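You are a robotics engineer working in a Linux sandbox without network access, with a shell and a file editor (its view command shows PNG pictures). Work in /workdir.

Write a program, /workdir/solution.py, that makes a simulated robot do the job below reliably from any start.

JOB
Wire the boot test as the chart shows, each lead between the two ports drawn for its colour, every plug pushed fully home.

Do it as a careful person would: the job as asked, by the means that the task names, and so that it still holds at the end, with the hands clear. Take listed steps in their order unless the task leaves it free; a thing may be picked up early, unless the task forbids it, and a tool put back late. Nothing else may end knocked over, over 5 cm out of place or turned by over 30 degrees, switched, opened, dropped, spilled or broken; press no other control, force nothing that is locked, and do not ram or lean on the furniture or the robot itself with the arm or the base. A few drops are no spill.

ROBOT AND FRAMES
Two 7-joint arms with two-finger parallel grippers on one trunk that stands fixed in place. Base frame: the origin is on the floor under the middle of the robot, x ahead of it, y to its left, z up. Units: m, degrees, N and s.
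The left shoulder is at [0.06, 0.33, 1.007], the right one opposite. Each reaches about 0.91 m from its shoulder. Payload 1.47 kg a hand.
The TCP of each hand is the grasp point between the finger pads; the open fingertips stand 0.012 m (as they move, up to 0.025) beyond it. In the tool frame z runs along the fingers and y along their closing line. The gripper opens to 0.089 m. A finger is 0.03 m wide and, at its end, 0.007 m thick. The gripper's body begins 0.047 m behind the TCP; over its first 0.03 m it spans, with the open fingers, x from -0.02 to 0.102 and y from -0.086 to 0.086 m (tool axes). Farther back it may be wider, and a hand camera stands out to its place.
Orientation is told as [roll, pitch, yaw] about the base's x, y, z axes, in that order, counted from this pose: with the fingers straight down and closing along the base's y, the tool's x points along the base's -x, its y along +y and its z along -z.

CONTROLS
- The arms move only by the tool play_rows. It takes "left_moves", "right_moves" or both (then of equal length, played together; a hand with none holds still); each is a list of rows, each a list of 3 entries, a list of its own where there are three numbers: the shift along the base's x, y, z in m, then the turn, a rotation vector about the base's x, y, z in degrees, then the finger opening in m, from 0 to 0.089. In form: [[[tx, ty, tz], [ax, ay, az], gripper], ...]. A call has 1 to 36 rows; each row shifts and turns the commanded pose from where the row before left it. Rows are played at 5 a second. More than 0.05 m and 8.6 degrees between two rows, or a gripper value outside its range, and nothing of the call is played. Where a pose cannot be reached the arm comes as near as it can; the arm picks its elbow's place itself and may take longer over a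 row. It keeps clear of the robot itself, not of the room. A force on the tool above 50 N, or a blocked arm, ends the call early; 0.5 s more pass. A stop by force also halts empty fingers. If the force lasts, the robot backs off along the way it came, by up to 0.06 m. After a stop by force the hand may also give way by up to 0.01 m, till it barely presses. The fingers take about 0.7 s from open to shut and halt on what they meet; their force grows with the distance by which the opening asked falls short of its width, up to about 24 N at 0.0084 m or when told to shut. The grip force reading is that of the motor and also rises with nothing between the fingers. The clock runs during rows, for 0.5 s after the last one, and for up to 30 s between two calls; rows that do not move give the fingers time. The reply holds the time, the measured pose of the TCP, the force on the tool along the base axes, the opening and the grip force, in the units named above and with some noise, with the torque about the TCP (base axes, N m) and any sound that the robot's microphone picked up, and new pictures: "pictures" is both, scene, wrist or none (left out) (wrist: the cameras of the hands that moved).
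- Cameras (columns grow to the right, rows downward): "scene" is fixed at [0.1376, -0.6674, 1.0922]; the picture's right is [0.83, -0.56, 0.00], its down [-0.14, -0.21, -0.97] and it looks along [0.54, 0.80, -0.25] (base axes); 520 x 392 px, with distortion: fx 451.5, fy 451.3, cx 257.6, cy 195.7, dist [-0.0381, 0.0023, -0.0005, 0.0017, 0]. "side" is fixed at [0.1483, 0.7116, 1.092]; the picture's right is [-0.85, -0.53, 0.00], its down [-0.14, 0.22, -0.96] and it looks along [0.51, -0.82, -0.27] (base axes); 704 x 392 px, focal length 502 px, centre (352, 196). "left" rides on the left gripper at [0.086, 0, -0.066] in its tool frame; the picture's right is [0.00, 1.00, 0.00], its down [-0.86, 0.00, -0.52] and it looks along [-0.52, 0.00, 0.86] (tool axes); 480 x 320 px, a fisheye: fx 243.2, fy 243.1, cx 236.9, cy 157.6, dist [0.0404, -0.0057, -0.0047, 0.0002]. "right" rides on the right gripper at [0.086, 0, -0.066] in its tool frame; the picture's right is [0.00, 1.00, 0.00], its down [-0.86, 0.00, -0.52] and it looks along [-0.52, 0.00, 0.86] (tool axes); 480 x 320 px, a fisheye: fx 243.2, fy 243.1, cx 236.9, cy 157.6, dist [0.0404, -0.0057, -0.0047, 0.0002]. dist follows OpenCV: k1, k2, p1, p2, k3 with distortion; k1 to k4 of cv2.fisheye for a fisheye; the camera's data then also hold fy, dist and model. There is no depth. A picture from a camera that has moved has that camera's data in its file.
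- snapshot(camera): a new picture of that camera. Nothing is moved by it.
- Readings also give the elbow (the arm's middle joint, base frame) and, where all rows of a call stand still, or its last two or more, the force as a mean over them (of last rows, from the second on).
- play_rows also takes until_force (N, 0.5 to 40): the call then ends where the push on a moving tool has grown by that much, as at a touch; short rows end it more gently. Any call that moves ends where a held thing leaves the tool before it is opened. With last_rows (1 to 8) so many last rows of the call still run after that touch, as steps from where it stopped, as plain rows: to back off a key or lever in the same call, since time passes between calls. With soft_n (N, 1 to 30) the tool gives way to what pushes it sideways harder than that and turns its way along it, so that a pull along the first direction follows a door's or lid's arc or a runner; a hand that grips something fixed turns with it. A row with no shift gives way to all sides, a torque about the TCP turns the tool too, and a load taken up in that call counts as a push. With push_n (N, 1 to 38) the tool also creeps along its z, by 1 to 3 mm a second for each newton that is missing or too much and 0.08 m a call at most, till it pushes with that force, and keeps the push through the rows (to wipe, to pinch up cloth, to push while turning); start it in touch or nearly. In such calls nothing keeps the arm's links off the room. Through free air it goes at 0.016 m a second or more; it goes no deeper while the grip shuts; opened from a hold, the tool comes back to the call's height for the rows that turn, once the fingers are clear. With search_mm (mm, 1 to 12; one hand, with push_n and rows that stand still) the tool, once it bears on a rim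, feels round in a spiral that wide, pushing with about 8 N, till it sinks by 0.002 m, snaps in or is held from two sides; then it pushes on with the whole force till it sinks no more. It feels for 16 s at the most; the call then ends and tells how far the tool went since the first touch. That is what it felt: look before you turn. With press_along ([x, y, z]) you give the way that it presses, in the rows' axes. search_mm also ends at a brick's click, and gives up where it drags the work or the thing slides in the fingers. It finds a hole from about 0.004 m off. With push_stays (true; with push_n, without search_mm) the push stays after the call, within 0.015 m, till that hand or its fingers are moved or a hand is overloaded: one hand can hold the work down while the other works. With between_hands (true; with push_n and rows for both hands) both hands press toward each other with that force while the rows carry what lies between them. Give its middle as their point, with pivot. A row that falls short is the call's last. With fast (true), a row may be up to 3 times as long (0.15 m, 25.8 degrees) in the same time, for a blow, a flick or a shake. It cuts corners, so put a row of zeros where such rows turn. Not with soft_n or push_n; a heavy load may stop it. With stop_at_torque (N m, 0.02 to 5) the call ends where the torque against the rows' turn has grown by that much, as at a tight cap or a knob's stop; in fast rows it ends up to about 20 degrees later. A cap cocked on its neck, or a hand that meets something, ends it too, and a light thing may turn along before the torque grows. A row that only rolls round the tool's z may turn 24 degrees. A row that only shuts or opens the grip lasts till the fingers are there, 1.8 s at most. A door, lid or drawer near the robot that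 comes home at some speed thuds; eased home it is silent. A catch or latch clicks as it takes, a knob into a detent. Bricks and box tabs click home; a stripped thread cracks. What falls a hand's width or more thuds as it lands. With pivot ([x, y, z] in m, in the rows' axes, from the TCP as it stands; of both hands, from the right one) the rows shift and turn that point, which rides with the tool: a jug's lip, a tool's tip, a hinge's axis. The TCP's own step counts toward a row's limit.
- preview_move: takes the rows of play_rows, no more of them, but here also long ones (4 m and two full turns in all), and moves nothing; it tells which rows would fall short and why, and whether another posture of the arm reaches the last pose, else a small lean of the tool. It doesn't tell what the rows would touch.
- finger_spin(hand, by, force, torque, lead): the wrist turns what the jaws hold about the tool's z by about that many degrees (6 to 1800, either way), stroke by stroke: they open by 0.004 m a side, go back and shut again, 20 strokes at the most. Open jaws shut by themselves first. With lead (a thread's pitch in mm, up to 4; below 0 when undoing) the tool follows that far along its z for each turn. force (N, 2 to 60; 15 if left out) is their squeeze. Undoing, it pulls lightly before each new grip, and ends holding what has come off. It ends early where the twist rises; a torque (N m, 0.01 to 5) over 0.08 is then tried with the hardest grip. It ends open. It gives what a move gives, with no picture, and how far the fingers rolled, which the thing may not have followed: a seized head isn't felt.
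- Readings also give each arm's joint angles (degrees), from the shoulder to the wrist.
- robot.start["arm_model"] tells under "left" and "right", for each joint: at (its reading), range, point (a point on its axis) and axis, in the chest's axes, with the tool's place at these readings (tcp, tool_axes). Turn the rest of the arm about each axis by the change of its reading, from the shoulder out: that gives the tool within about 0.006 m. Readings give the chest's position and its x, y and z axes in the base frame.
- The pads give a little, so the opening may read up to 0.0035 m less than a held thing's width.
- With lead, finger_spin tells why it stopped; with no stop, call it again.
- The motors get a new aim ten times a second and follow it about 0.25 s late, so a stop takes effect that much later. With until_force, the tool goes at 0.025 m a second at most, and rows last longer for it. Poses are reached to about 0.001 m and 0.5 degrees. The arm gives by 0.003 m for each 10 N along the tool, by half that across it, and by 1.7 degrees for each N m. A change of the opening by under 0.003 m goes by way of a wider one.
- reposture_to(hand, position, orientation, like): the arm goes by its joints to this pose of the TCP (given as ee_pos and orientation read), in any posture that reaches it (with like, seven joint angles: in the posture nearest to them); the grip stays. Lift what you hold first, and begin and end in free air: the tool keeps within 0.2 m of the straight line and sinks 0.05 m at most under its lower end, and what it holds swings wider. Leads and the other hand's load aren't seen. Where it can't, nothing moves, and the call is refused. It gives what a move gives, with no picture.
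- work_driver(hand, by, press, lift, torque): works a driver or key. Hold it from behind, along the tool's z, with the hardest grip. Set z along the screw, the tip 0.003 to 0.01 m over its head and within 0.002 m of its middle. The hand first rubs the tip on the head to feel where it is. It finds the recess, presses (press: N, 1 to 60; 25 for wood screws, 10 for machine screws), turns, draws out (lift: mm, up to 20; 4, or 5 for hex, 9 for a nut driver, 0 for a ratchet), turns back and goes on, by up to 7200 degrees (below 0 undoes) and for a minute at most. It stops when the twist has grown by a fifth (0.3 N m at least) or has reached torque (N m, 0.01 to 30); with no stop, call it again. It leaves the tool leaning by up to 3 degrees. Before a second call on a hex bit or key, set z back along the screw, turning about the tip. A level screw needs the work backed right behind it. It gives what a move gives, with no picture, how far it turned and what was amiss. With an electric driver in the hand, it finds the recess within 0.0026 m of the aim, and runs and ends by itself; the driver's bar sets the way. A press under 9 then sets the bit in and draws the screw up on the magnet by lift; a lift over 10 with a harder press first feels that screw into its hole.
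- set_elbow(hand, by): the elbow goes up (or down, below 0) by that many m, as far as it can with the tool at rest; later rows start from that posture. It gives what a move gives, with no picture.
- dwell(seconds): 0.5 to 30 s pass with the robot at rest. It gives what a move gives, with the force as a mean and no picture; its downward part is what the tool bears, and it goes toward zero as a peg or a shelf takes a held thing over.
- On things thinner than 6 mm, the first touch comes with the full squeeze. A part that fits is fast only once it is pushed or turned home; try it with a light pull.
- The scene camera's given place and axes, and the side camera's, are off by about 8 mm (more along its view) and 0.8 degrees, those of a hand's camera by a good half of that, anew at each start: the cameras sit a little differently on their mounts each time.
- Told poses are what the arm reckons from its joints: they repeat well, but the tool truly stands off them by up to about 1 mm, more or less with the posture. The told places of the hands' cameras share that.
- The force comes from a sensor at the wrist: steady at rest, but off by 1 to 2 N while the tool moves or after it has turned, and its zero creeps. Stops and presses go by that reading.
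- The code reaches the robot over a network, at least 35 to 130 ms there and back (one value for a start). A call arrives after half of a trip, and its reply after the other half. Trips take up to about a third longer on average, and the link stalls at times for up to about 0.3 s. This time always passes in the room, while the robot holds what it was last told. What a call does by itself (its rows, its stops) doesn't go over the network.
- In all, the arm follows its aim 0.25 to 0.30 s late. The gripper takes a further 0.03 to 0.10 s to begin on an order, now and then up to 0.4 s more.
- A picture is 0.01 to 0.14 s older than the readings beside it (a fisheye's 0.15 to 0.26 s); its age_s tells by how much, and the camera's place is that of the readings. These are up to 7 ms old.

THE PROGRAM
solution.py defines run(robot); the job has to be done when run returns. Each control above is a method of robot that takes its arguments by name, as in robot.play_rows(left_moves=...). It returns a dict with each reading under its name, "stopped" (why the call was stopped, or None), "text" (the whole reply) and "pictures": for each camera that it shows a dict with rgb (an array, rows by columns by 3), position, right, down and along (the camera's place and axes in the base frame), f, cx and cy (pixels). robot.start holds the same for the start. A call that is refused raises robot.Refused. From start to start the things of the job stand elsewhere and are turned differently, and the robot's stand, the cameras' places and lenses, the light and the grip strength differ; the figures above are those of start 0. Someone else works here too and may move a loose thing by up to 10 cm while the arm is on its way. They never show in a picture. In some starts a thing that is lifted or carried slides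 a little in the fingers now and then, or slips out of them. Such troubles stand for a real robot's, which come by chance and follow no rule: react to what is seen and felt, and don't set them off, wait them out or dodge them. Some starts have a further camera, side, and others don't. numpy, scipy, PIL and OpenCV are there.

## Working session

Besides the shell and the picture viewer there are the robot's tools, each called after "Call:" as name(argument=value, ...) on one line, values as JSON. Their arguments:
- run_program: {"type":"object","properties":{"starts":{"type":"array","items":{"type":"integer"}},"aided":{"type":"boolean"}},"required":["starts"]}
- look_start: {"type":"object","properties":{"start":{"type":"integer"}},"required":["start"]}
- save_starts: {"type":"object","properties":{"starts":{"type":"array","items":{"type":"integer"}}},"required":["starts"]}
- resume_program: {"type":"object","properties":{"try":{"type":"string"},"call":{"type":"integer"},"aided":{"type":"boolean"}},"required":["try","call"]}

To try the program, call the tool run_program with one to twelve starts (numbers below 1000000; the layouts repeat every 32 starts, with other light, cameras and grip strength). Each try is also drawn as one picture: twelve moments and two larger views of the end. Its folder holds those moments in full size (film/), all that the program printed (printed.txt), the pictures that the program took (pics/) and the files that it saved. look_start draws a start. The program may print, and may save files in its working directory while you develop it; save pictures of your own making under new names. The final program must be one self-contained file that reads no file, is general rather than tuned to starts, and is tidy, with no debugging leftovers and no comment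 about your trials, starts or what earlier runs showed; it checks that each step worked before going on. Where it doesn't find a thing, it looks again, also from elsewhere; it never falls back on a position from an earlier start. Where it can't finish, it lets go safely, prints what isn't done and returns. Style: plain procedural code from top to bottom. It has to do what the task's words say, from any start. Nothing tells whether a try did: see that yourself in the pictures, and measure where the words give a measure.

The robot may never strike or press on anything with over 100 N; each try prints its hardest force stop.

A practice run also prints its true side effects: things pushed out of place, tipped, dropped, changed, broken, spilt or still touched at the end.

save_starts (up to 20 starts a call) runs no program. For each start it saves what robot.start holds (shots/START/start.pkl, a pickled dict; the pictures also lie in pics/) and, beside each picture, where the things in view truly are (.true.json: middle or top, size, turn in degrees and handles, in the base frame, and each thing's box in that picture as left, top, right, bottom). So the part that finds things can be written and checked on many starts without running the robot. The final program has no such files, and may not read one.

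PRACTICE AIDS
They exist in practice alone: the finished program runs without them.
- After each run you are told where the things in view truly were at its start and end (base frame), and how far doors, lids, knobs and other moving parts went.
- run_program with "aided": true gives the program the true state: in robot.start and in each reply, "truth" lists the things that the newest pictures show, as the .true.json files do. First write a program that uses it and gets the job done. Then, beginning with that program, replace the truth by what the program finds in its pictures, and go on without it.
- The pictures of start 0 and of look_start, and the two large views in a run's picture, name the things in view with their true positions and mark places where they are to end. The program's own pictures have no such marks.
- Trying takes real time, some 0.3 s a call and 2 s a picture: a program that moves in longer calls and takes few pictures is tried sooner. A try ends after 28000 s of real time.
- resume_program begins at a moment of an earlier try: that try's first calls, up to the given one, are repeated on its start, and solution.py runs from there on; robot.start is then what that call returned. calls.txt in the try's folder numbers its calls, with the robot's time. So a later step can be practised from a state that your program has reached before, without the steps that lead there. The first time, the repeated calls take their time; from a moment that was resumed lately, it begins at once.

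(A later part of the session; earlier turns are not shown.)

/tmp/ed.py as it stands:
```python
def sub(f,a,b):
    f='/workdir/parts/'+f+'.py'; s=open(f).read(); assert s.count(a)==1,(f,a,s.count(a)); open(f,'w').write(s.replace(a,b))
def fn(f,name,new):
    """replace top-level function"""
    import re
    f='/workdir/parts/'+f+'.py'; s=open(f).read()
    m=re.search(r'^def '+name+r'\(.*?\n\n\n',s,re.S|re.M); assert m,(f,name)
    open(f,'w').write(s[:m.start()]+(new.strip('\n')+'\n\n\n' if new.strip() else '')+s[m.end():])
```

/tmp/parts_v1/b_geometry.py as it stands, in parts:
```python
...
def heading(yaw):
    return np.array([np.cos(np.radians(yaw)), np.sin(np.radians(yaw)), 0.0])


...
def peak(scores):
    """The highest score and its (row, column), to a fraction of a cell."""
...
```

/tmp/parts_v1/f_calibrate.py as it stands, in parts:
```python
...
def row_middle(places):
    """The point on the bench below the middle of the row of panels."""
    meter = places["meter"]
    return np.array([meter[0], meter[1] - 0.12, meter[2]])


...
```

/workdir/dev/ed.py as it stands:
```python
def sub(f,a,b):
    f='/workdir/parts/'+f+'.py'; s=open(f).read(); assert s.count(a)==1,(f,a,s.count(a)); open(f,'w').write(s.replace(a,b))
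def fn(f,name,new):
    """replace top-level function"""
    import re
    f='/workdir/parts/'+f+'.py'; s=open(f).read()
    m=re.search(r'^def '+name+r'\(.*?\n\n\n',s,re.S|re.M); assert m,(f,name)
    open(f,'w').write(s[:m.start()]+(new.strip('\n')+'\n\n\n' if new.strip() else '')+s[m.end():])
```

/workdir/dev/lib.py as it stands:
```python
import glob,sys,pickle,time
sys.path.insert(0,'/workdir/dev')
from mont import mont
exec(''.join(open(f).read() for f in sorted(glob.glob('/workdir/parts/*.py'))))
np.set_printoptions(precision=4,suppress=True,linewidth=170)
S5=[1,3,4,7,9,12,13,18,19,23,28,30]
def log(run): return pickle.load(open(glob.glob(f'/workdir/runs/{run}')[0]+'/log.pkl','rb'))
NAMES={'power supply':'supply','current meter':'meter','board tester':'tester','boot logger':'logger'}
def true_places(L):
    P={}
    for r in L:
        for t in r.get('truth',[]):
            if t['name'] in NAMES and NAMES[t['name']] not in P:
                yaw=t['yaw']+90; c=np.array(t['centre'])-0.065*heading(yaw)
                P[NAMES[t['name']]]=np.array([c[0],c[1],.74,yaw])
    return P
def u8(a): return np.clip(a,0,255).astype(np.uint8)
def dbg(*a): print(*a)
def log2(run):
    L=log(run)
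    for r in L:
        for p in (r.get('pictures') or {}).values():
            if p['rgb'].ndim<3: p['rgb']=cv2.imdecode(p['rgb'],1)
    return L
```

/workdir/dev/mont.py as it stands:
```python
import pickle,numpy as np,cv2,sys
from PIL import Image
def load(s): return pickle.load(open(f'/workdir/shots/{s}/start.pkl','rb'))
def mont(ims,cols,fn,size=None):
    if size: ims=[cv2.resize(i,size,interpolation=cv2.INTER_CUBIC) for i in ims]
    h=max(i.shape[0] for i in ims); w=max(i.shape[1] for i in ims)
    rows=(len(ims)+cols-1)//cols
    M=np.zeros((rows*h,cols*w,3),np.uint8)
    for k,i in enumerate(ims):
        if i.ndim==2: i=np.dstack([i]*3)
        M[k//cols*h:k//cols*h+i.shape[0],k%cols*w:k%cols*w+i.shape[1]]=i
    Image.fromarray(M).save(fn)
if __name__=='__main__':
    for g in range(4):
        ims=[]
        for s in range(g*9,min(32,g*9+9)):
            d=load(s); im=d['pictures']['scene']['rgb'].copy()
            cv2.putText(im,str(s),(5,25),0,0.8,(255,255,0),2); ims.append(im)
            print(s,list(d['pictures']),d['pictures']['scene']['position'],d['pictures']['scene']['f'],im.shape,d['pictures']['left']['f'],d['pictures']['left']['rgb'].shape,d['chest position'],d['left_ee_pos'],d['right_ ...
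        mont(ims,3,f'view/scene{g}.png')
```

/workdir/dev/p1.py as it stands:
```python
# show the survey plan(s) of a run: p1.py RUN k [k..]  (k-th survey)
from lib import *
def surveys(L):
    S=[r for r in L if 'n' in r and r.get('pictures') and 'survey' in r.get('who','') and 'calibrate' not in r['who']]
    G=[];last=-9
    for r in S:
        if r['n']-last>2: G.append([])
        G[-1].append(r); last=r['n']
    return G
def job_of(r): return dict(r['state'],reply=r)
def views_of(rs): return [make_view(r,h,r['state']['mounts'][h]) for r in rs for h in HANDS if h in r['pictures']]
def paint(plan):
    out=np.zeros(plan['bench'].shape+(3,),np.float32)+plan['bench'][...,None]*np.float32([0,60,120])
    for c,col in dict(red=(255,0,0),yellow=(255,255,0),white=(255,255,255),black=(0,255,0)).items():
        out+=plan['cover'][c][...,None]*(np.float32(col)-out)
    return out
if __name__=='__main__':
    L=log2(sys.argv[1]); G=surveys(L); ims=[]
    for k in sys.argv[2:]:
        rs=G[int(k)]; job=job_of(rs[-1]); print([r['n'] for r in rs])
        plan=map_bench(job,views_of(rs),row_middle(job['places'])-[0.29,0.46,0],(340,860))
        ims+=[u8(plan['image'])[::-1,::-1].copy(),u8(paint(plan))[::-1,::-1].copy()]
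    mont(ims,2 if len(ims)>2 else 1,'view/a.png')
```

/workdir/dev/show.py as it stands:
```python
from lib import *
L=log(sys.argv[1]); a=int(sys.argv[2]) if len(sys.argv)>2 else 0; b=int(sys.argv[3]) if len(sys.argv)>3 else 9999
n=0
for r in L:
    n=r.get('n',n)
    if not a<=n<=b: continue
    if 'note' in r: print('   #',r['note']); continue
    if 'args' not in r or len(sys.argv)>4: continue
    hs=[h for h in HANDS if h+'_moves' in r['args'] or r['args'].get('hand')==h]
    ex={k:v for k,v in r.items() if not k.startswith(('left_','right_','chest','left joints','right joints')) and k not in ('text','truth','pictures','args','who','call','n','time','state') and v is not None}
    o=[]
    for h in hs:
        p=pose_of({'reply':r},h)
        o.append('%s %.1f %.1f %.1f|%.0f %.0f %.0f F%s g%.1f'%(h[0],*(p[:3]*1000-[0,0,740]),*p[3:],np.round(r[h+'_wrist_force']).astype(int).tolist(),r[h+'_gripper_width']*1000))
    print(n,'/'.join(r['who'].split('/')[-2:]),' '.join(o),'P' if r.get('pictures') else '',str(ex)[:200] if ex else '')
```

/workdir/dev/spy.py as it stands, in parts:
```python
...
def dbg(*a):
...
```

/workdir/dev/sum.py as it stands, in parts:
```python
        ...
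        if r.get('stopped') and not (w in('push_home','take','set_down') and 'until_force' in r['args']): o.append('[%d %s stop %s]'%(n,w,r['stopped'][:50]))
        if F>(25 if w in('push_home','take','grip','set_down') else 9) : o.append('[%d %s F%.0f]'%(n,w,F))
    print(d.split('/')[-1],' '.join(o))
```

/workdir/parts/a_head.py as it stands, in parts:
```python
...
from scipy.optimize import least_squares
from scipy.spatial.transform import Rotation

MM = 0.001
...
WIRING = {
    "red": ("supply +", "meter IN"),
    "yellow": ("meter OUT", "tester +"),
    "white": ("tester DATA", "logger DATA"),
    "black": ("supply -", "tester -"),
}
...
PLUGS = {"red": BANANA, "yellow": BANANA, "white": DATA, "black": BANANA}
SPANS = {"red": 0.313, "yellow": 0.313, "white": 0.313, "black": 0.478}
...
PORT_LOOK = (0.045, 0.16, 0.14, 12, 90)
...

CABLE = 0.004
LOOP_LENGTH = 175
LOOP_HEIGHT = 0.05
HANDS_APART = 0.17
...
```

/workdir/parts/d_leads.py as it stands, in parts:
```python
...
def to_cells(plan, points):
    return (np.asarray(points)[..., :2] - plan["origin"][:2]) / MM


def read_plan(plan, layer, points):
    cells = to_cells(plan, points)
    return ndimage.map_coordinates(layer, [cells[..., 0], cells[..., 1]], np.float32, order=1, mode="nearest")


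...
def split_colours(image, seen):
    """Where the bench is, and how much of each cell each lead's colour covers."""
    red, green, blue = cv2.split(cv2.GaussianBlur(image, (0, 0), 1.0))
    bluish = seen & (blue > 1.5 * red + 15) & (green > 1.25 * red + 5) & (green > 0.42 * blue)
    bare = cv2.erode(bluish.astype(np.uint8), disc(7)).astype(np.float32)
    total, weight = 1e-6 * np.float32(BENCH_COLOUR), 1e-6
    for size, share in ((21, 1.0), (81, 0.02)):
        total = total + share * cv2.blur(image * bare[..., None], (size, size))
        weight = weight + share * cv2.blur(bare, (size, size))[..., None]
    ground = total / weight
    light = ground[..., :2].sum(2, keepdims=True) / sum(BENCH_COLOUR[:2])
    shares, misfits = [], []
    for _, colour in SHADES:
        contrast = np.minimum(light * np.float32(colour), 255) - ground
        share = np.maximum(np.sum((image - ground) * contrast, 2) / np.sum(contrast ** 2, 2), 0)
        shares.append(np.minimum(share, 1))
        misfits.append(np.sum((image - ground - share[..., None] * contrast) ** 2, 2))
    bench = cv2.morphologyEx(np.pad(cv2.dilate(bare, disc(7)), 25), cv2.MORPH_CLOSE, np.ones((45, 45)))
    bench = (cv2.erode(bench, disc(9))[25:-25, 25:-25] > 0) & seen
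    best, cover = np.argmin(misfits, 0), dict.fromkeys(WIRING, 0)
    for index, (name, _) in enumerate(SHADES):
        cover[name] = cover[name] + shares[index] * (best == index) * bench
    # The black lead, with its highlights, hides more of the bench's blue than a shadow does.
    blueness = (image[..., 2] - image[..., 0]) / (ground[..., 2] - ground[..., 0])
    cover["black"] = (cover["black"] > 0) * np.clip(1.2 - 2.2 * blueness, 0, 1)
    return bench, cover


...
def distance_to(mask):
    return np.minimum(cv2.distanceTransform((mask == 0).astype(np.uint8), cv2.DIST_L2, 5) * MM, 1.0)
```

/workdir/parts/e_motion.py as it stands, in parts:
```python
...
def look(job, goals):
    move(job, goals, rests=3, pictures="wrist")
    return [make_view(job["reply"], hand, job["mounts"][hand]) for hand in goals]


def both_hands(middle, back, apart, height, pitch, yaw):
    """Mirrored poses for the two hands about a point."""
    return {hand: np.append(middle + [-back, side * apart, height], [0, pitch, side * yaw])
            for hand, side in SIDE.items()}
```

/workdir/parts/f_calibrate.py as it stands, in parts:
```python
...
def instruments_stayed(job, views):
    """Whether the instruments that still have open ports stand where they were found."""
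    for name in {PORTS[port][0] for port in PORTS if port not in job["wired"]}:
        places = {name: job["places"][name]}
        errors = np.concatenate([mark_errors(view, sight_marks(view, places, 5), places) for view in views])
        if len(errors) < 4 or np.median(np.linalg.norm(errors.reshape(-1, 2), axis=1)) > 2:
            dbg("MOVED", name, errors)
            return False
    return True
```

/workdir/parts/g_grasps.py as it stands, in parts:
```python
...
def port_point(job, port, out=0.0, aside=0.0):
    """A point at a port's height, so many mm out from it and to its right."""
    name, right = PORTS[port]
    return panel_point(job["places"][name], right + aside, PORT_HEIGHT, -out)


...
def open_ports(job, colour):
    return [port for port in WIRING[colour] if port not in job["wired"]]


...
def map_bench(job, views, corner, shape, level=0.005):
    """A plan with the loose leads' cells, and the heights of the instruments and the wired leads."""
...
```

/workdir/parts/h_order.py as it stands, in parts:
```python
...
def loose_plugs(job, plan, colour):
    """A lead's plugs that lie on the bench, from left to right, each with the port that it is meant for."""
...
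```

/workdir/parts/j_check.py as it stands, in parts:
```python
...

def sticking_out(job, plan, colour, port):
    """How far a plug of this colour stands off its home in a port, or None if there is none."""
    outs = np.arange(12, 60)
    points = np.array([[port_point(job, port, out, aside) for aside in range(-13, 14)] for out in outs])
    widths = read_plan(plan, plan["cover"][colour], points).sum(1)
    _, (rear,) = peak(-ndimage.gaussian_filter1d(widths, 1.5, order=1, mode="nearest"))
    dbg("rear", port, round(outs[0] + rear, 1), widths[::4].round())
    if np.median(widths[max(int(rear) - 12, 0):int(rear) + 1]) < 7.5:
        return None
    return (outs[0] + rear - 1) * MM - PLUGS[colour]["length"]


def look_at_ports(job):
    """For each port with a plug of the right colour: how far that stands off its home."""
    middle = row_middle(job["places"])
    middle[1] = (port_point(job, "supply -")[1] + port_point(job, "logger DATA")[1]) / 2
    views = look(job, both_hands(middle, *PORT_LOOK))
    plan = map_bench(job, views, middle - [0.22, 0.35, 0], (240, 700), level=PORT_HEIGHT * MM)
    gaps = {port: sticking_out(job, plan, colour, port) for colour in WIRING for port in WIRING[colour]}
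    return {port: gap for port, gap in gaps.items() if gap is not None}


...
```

View /workdir/view/a.png

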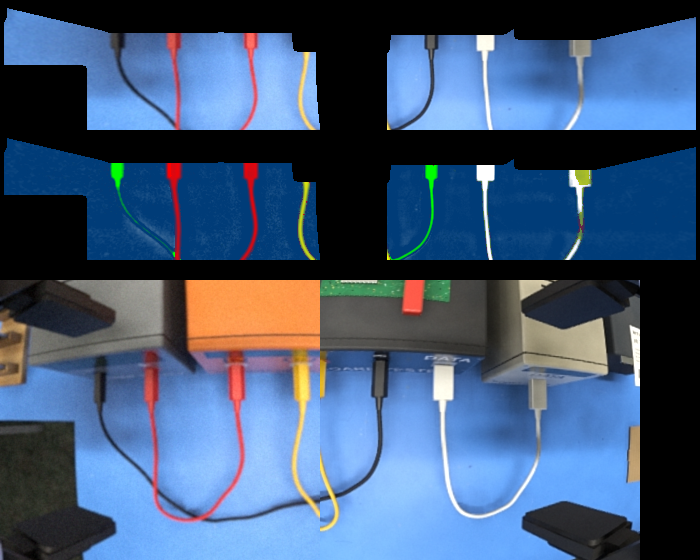

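```bash
cd /workdir/dev && python - <<'EOF'
from ed import *
fn('j_check','sticking_out','''
def sticking_out(job, plan, colour, port):
    """How far a plug of this colour stands off its home in a port, or None if there is none."""
    outs = np.arange(16, 64)
    points = np.array([[port_point(job, port, out, aside) for aside in range(-13, 14)] for out in outs])
    widths = read_plan(plan, sum(plan["cover"].values()), points).sum(1)
    _, (rear,) = peak(-ndimage.gaussian_filter1d(widths, 1.5, order=1, mode="nearest"))
    dbg("rear", port, round(outs[0] + rear, 1), widths[::4].round(), read_plan(plan, plan["cover"][colour], points).sum() / (widths.sum() + 1e-6))
    if (widths[max(int(rear) - 4, 0)] < 8
            or read_plan(plan, plan["cover"][colour], points).sum() < 0.1 * widths.sum()):
        return None
    return (outs[0] + rear) * MM - PLUGS[colour]["length"]
''')
sub('j_check','''    views = look(job, both_hands(middle, *PORT_LOOK))
''','''    views = [view for aside in (0.045, -0.045) for view in look(job, both_hands(middle + [0, aside, 0], *PORT_LOOK))]
''')
sub('f_calibrate','len(errors) < 4','not len(errors)')
sub('d_leads','''    blueness = (image[..., 2] - image[..., 0]) / (ground[..., 2] - ground[..., 0])
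    cover["black"] = (cover["black"] > 0) * np.clip(1.2 - 2.2 * blueness, 0, 1)
''','''    hidden = 1 - (image[..., 2] - image[..., 0]) / (ground[..., 2] - ground[..., 0])
    cover["black"] = (cover["black"] > 0) * np.clip(2.2 * np.maximum(cover["black"], hidden) - 1, 0, 1)
''')
EOF
cd ..; sed -i "s/w in('push_home','take','grip','set_down') else/w in('push_home','take','grip','set_down','advance') else/" dev/sum.py; python dev/show.py 012_start7 52 57 | cut -c1-330; python dev/show.py 012_start7 96 113 notes | cut -c1-200; python dev/p1.py 012_start7 2
```

```text
52 look/move l 575.0 -54.1 110.0|0 8 0 F[0, 0, 0] g88.8 r 574.7 -265.4 109.6|-0 8 0 F[0, 0, 0] g88.8 P 
53 look/move l 574.5 91.1 109.1|-0 8 20 F[0, 0, 0] g88.8 r 574.7 -408.4 109.6|0 8 -20 F[0, 0, 1] g88.8 P 
   # UNSEEN
54 look/move l 595.9 -15.4 144.7|0 19 11 F[0, 0, 0] g88.8 r 598.6 -288.6 149.0|0 20 -10 F[0, 0, 1] g88.8 P {'left hand out of reach, approached as far as the arm can': 'row 5 (row 5: the arm is stretched; short by 0.015 m and 2.0 degrees)'}
55 look/move l 595.7 -15.6 144.8|0 19 11 F[0, 0, 0] g88.8 r 600.4 -288.9 150.4|0 20 -10 F[0, 0, 1] g88.8 P {'left hand out of reach, approached as far as the arm can': 'row 1 (row 1: the arm is stretched; short by 0.015 m and 2.0 degrees)'}
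56 look/move l 595.7 -15.7 145.1|0 19 11 F[0, 0, 0] g88.8 r 599.8 -290.3 148.5|0 20 -10 F[0, 0, 1] g88.8 P {'left hand out of reach, approached as far as the arm can': 'row 1 (row 1: the arm is stretched; short by 0.015 m and 2.0 degrees)'}
   # SHORT
57 look/move l 549.5 141.2 149.6|0 5 60 F[0, 0, 0] g88.8 r 549.9 -458.6 149.6|-0 5 -60 F[0, 0, 0] g88.8 P 
   # lead red [([-105.0, 144.0], 103, 0.82), ([-42.0, -162.0], -79, 0.84)] {'l': ([0.0, 0.0], 0, 0, -11), 'r': ([16.0, 0.0], 0, 0, 12)}
   # lead yellow [([-147.0, -86.0], 97, 0.78), ([-88.0, -391.0], -76, 0.82)] {'l': ([0.0, 0.0], 0, 0, -11), 'r': ([0.0, 0.0], 0, 0, -11)}
   # lead white [([-237.0, 41.0], 74, 0.85), ([-129.0, -197.0], -14, 0.81)] {'l': ([-6.0, 0.0], 0, 0, 52), 'r': ([0.0, -15.0], 0, 0, 11)}
   # lead black [([-217.0, 4.0], 104, 0.67), ([-119.0, -464.0], -88, 0.64)] {'l': ([0.0, 0.0], 0, 0, -11), 'r': ([0.0, 0.0], 0, 0, -11)}
   # hinder [('red', 'black'), ('white', 'yellow'), ('yellow', 'black')] cross [('white', 'yellow')]
   # HANDLE red ()
   # UNSEEN
   # SHORT
   # lead yellow [([-147.0, -86.0], 97, 0.77), ([-88.0, -392.0], -76, 0.82)] {'l': ([0.0, 0.0], 0, 0, -11), 'r': ([0.0, 0.0], 0, 0, -11)}
   # lead white [([-237.0, 41.0], 73, 0.84), ([-128.0, -197.0], -13, 0.83)] {'l': ([-6.0, 0.0], 0, 0, 52), 'r': ([0.0, -15.0], 0, 0, 11)}
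   # lead black [([-217.0, 5.0], 105, 0.66), ([-119.0, -465.0], -88, 0.64)] {'l': ([0.0, 0.0], 0, 0, -11), 'r': ([0.0, 0.0], 0, 0, -11)}
   # hinder [('white', 'yellow'), ('yellow', 'black')] cross [('white', 'yellow')]
   # HANDLE white ()
   # close left [([0.4646, 0.0023, 0.7459], 73.6, 0.86)] ([-11.0, 0.0, 74.0], 0, 0.024, 102)
   # landed [0.4708, -2.0815, 1.359]
   # MISS left
   # lead yellow [([-147.0, -85.0], 97, 0.81), ([-88.0, -392.0], -77, 0.86)] {'l': ([0.0, 0.0], 0, 0, -11), 'r': ([0.0, 0.0], 0, 0, -11)}
   # lead white [([-231.0, 44.0], 73, 0.68), ([-124.0, -198.0], -15, 0.9)] {'r': ([0.0, 0.0], 0, 0.004, 13)}
   # lead black [([-213.0, 6.0], 104, 0.66), ([-118.0, -465.0], -88, 0.67)] {'l': ([0.0, 0.0], 0, 0, -11), 'r': ([0.0, 0.0], 0, 0, -11)}
   # hinder [('black', 'white'), ('white', 'black'), ('white', 'yellow'), ('yellow', 'black')] cross [('white', 'black'), ('white', 'yellow')]
   # HANDLE white ('yellow', 'black')
[52, 53, 54, 55, 56, 57]
```

View /workdir/view/a.png

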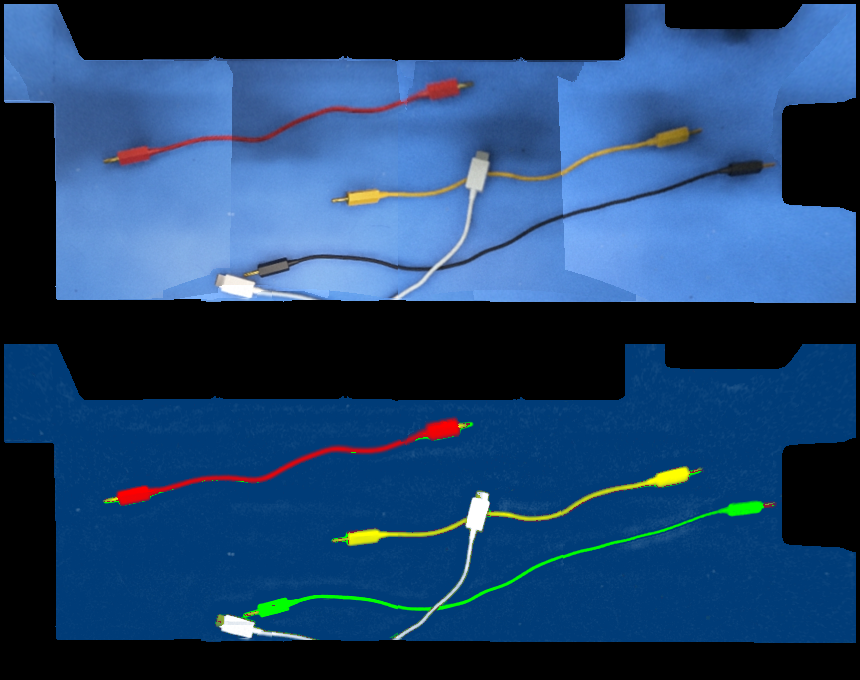

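```bash
cd /workdir; python dev/show.py 012_start7 11 28 | cut -c1-210; python dev/show.py 012_start7 28 50 notes | grep berth; python dev/p1.py 012_start7 1
```

```text
11 look/move l 574.6 91.1 109.6|-0 8 20 F[0, 0, 0] g88.8 r 574.9 -408.9 109.4|0 8 -20 F[0, 0, 0] g88.8 P 
   # lead red [([-106.0, 144.0], 103, 0.87), ([-40.0, -162.0], -80, 0.93)] {'l': ([0.0, 0.0], 0, 0, -11), 'r': ([16.0, 0.0], 0, 0, 12)}
   # lead yellow [([-162.0, -84.0], 103, 0.81), ([-89.0, -388.0], -78, 0.87)] {'l': ([11.0, 0.0], 0, 0, 8), 'r': ([0.0, 0.0], 0, 0, -11)}
   # lead white [([-134.0, 3.0], 94, 0.88), ([-169.0, -313.0], -104, 0.83)] {'l': ([0.0, -15.0], 0, 0, 46)}
   # lead black [([-70.0, 147.0], 75, 0.78), ([-187.0, -312.0], -106, 0.74)] {'l': ([0.0, 0.0], 0, 0, -11), 'r': ([26.0, 0.0], 0, 0, 22)}
   # hinder [('black', 'red'), ('black', 'white'), ('red', 'black'), ('white', 'black'), ('white', 'red'), ('white', 'yellow'), ('yellow', 'black')] cross [('black', 'red'), ('white', 'black'), ('white', 'yello
   # HANDLE white ()
12 cruise/move l 567.7 -60.3 123.7|0 -15 94 F[0, 0, 0] g50.0  
13 look/move l 567.6 -60.3 66.7|0 -15 94 F[0, 0, 1] g50.0 P 
   # close left [([0.565, -0.0371, 0.7459], 92.7, 0.8)] ([0.0, -15.0, 93.0], 0, 0.029, 46)
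14 take/move l 566.3 -57.7 56.4|-0 -15 93 F[0, 0, 0] g28.8  
15 take/move l 565.4 -49.4 22.6|-0 -15 93 F[0, 0, 0] g28.8  
16 <genexpr>/take l 565.2 -43.9 3.7|-0 -15 93 F[0, 0, 3] g28.8  
   # landed [-0.054, 0.0878, 0.4356]
17 take/grip l 565.0 -44.0 4.0|0 -15 93 F[-3, 0, 5] g17.2  
   # berth 1.8046 {'left': [0.477, 0.142, 0.745, 0.0, -15.0, 96.278]}
18 raise_hands/move l 565.2 -43.4 21.6|0 -15 93 F[0, 0, 0] g17.2  
19 set_down/move l 476.8 141.6 21.8|0 -15 96 F[0, 0, 0] g17.2  
20 set_down/move l 476.9 141.7 22.9|0 -15 96 F[0, 0, 0] g17.2  
21 handle/set_down l 476.7 142.6 4.8|-0 -15 96 F[0, 0, 0] g17.2  
22 release/grip l 476.7 142.6 4.8|-0 -15 96 F[0, 0, 0] g26.8  
23 release/move l 477.6 124.2 72.4|-0 -15 96 F[0, 0, 0] g26.8  
24 raise_hands/move l 477.3 124.6 109.7|-0 -15 96 F[0, 0, 0] g26.8  
25 rest/move l 600.0 40.1 169.6|0 12 20 F[0, 0, 0] g88.8 r 599.6 -358.8 169.6|0 12 -20 F[0, 1, 0] g88.8  
26 look/move l 574.7 -53.7 108.8|0 8 0 F[0, 0, 0] g88.8 r 575.1 -264.5 109.6|0 8 0 F[0, 1, 0] g88.8 P 
27 look/move l 575.2 90.6 109.5|-0 8 20 F[0, 0, 0] g88.8 r 574.9 -409.1 109.4|-0 8 -20 F[0, 0, 0] g88.8 P 
   # lead red [([-106.0, 144.0], 102, 0.87), ([-40.0, -162.0], -80, 0.93)] {'l': ([0.0, 0.0], 0, 0, -11), 'r': ([16.0, 0.0], 0, 0, 12)}
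   # lead yellow [([-162.0, -83.0], 104, 0.82), ([-89.0, -389.0], -76, 0.86)] {'l': ([0.0, 0.0], 0, 0.004, 13), 'r': ([0.0, 0.0], 0, 0, -11)}
   # lead white [([-224.0, 187.0], 96, 0.81), ([-139.0, -113.0], -72, 0.77)] {'l': ([0.0, 0.0], 0, 0, 39)}
   # lead black [([-71.0, 146.0], 74, 0.79), ([-189.0, -312.0], -105, 0.64)] {'l': ([0.0, 0.0], 0, 0, -2), 'r': ([0.0, 0.0], 0, 0, -11)}
   # hinder [('black', 'red'), ('red', 'black'), ('white', 'black'), ('white', 'yellow'), ('yellow', 'black'), ('yellow', 'white')] cross [('black', 'red')]
   # HANDLE black ('red', 'yellow', 'white')
28 cruise/move l 627.4 101.1 124.6|0 0 75 F[0, 0, 0] g50.0  
   # berth 0.1662 {'left': [0.483, -0.042, 0.741, 0.0, 0.0, 102.0], 'right': [0.58, -0.495, 0.741, 0.0, 0.0, -78.0]}
[26, 27]
```

View /workdir/view/a.png

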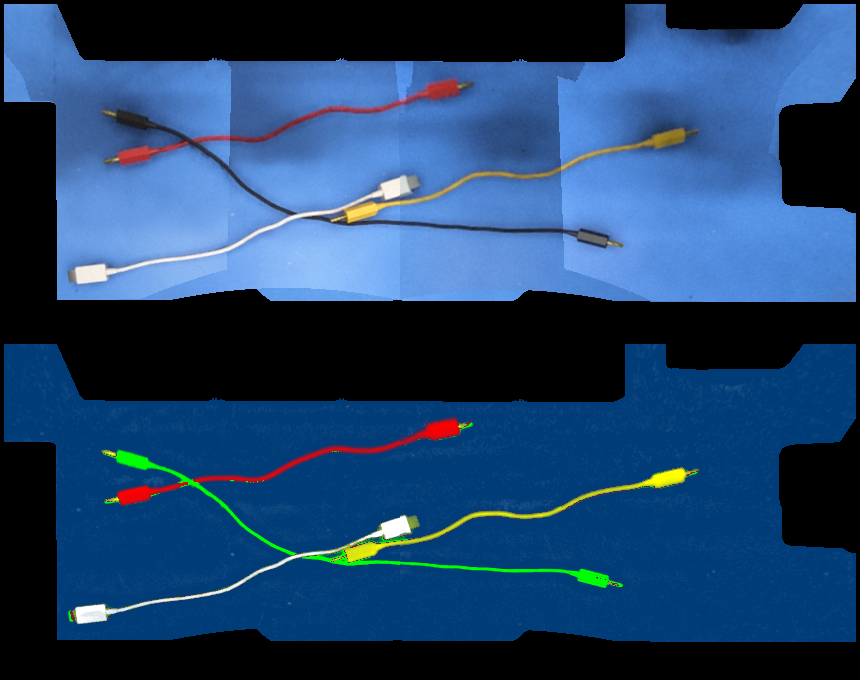

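```bash
cd /workdir/dev && python - <<'EOF'
from ed import *
fn('d_leads','lies_on','''
def trace_cable(plan, plug, length):
    """Follows a lead back from a plug's middle, as far as it is seen; gives its points, TRACE_STEP apart."""
    mask, cover = plan["leads"][plug["colour"]], plan["cover"][plug["colour"]]
    gain = (cv2.GaussianBlur(cover * mask + 0.3 * (sum(plan["cover"].values()) - cover), (0, 0), 1.5)
            - 20 * np.minimum(distance_to(mask), 0.015))
    paths = (plug["at"] - TRACE_STEP * np.arange(6)[:, None] * heading(plug["yaw"]))[None]
    yaws, scores, turns = np.radians([plug["yaw"] + 180]), np.zeros(1), np.radians([-14, -5, 0, 5, 14])
    while paths.shape[1] * TRACE_STEP < length:
        yaws, paths = (yaws[:, None] + turns).ravel(), np.repeat(paths, len(turns), 0)
        points = paths[:, -1] + TRACE_STEP * np.stack([np.cos(yaws), np.sin(yaws), 0 * yaws], 1)
        scores = (scores[:, None] - 2 * turns ** 2).ravel() + read_plan(plan, gain, points)
        order = np.argsort(-scores)
        _, distinct = np.unique(np.c_[points / 0.0015, yaws / 0.15][order].round(), axis=0, return_index=True)
        keep = order[np.sort(distinct)[:200]]
        paths, yaws, scores = np.concatenate([paths, points[:, None]], 1)[keep], yaws[keep], scores[keep]
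    return paths[0][:np.flatnonzero(read_plan(plan, cover * mask, paths[0]) > 0.3).max(initial=5) + 1]


def covers(plan, leads, upper, lower):
    """Over how many mm of one lead's middle line another shows, where the two meet."""
    lines = [np.concatenate([np.linspace(end["line"][:-1], end["line"][1:], 4, endpoint=False).reshape(-1, 3)
                             for end in leads[colour]["ends"]]) for colour in (upper, lower)]
    meeting = lines[1][cKDTree(lines[0]).query(lines[1])[0] < 0.008]
    return read_plan(plan, plan["cover"][upper] * plan["leads"][upper], meeting).sum()
''')
sub('a_head','CABLE = 0.004\n','CABLE = 0.004\nTRACE_STEP = 0.004\n')
sub('a_head','from scipy.spatial.transform','from scipy.spatial import cKDTree\nfrom scipy.spatial.transform')
EOF
cat > t1.py <<'EOF'
from p1 import *
ims=[]
for a in sys.argv[1:]:
    run,k=a.split(':'); rs=surveys(log2(run))[int(k)][:2]; job=job_of(rs[-1])
    plan=map_bench(job,views_of(rs),row_middle(job['places'])-[0.29,0.50,0],(340,900))
    leads={c:dict(ends=[dict(p,line=trace_cable(plan,p,.56*SPANS[c])) for p in loose_plugs(job,plan,c)]) for c in WIRING if open_ports(job,c)}
    o=[]
    for c,l in leads.items():
        if len(l['ends'])<len(open_ports(job,c)): o.append('MISSING '+c)
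        elif len(l['ends'])==2:
            g=cKDTree(l['ends'][0]['line']).query(l['ends'][1]['line'][-1])[0]
            if g>.004: o.append('GAP %s %.0f'%(c,g*1000))
    for u,v in itertools.combinations(leads,2):
        x,y=covers(plan,leads,u,v),covers(plan,leads,v,u)
        A,B=(np.concatenate([e['line'] for e in leads[c]['ends']]) for c in (u,v)); d=cKDTree(A).query(B)[0]
        if d.min()<.004 or max(x,y)>.3:
            o.append('%s%.1f/%s%.1f'%(u[0],x,v[0],y))
            c=to_cells(plan,B[d.argmin()]).astype(int); im=cv2.resize(u8(plan['image'][c[0]-20:c[0]+20,c[1]-24:c[1]+24]),None,fx=3,fy=3,interpolation=cv2.INTER_CUBIC)
            cv2.putText(im,o[-1],(2,12),0,.42,(0,255,0),1); ims.append(im)
    print(a,o)
mont(ims,8,'/workdir/view/a.png')
EOF
time python t1.py $(for s in 0 1 2 3 4 5 6 7 8 9 10 11; do echo 010_start$s:0; done) 012_start7:1 012_start7:2 010_start9:4 010_start5:4 010_start4:4 010_start2:2
```

```text
010_start0:0 []
010_start1:0 ['y6.9/w0.0']
010_start2:0 ['GAP white 86']
010_start3:0 ['r0.0/y5.2', 'r0.0/w2.0']
010_start4:0 ['r0.0/y7.0']
010_start5:0 ['y11.2/w0.0']
010_start6:0 ['GAP white 142']
010_start7:0 ['r0.0/b7.7', 'y0.0/w3.5']
010_start8:0 ['GAP white 102']
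010_start9:0 ['r0.0/y6.5']
010_start10:0 ['w0.0/b4.8']
010_start11:0 []
012_start7:1 ['r0.0/b5.5', 'w2.7/b0.0']
012_start7:2 ['MISSING white', 'y0.0/w18.2', 'w0.9/b0.0']
010_start9:4 ['y3.0/w0.0']
010_start5:4 ['w1.4/b0.0']
010_start4:4 []
010_start2:2 []
real	0m47.021s
user	0m44.514s
sys	0m1.275s
```

View /workdir/view/a.png

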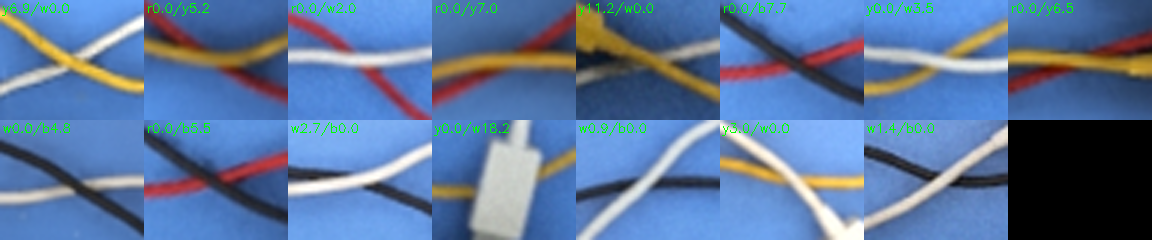

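```bash
cd /workdir/dev && cat > t2.py <<'EOF'
from p1 import *
import lib
S={c:[] for c in WIRING}; P={c:[] for c in WIRING}
for s in range(12):
    rs=surveys(log2(f'010_start{s}'))[0][:2]; job=job_of(rs[-1]); o=row_middle(job['places'])-[0.29,0.50,0]
    plan=map_bench(job,views_of(rs),o,(340,900))
    im=cv2.GaussianBlur(plan['image'],(0,0),.7); bare=(plan['bench']&(distance_to(sum(plan['cover'].values())>.3)>.003)).astype(np.float32)
    g=cv2.blur(im*bare[...,None],(31,31))/(cv2.blur(bare,(31,31))[...,None]+1e-6); light=g[...,:2].sum(2)/213+1e-6
    F=np.dstack([(im[...,0]-im[...,2])/light,(im[...,0]-im[...,1])/light,im[...,0]/light,1-(im[...,2]-im[...,0])/(g[...,2]-g[...,0]+1e-6),g[...,0]/light]).astype(np.float32)
    for c in WIRING:
        for p in loose_plugs(job,plan,c):
            l=trace_cable(plan,p,.5*SPANS[c]); f=np.stack([read_plan(plan,F[...,i],l) for i in range(5)],1)
            S[c].append(f[7:]); P[c].append(f[:3])
for name,D in (('cable',S),('plug',P)):
    for c in WIRING:
        f=np.concatenate(D[c]); print(name,c,*[n+str(np.percentile(f[:,i]*(100 if i==3 else 1),[0.5,3,50,97,99.5]).round().astype(int).tolist()) for i,n in enumerate(['R-B','R-G','R','hid','gR'])])
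EOF
python t2.py
```

```text
cable red R-B[20, 39, 71, 115, 148] R-G[37, 59, 91, 119, 132] R[102, 124, 155, 190, 213] hid[115, 129, 156, 198, 231] gR[77, 78, 81, 84, 85]
cable yellow R-B[44, 57, 106, 157, 173] R-G[12, 17, 31, 50, 58] R[143, 155, 192, 235, 245] hid[132, 142, 184, 232, 245] gR[78, 78, 81, 84, 85]
cable white R-B[-40, -28, -7, 12, 22] R-G[-15, -10, -3, 6, 10] R[144, 164, 192, 223, 237] hid[72, 80, 94, 111, 119] gR[78, 78, 82, 86, 87]
cable black R-B[-42, -38, -23, -11, 7] R-G[-14, -13, -7, -2, 7] R[28, 32, 39, 46, 55] hid[54, 61, 77, 89, 106] gR[81, 82, 86, 91, 92]
plug red R-B[131, 133, 157, 189, 194] R-G[125, 126, 155, 182, 190] R[188, 194, 226, 255, 263] hid[198, 199, 219, 248, 251] gR[78, 78, 81, 85, 85]
plug yellow R-B[116, 122, 188, 265, 274] R-G[4, 8, 47, 80, 81] R[205, 206, 242, 328, 342] hid[204, 206, 242, 341, 343] gR[78, 78, 82, 86, 86]
plug white R-B[-4, -4, 14, 45, 46] R-G[-5, -4, 2, 20, 21] R[179, 181, 236, 300, 311] hid[97, 98, 114, 140, 141] gR[79, 79, 84, 88, 88]
plug black R-B[-8, -6, 3, 11, 11] R-G[-2, -2, 2, 6, 6] R[51, 53, 74, 94, 95] hid[94, 95, 102, 113, 113] gR[80, 80, 85, 90, 91]
```

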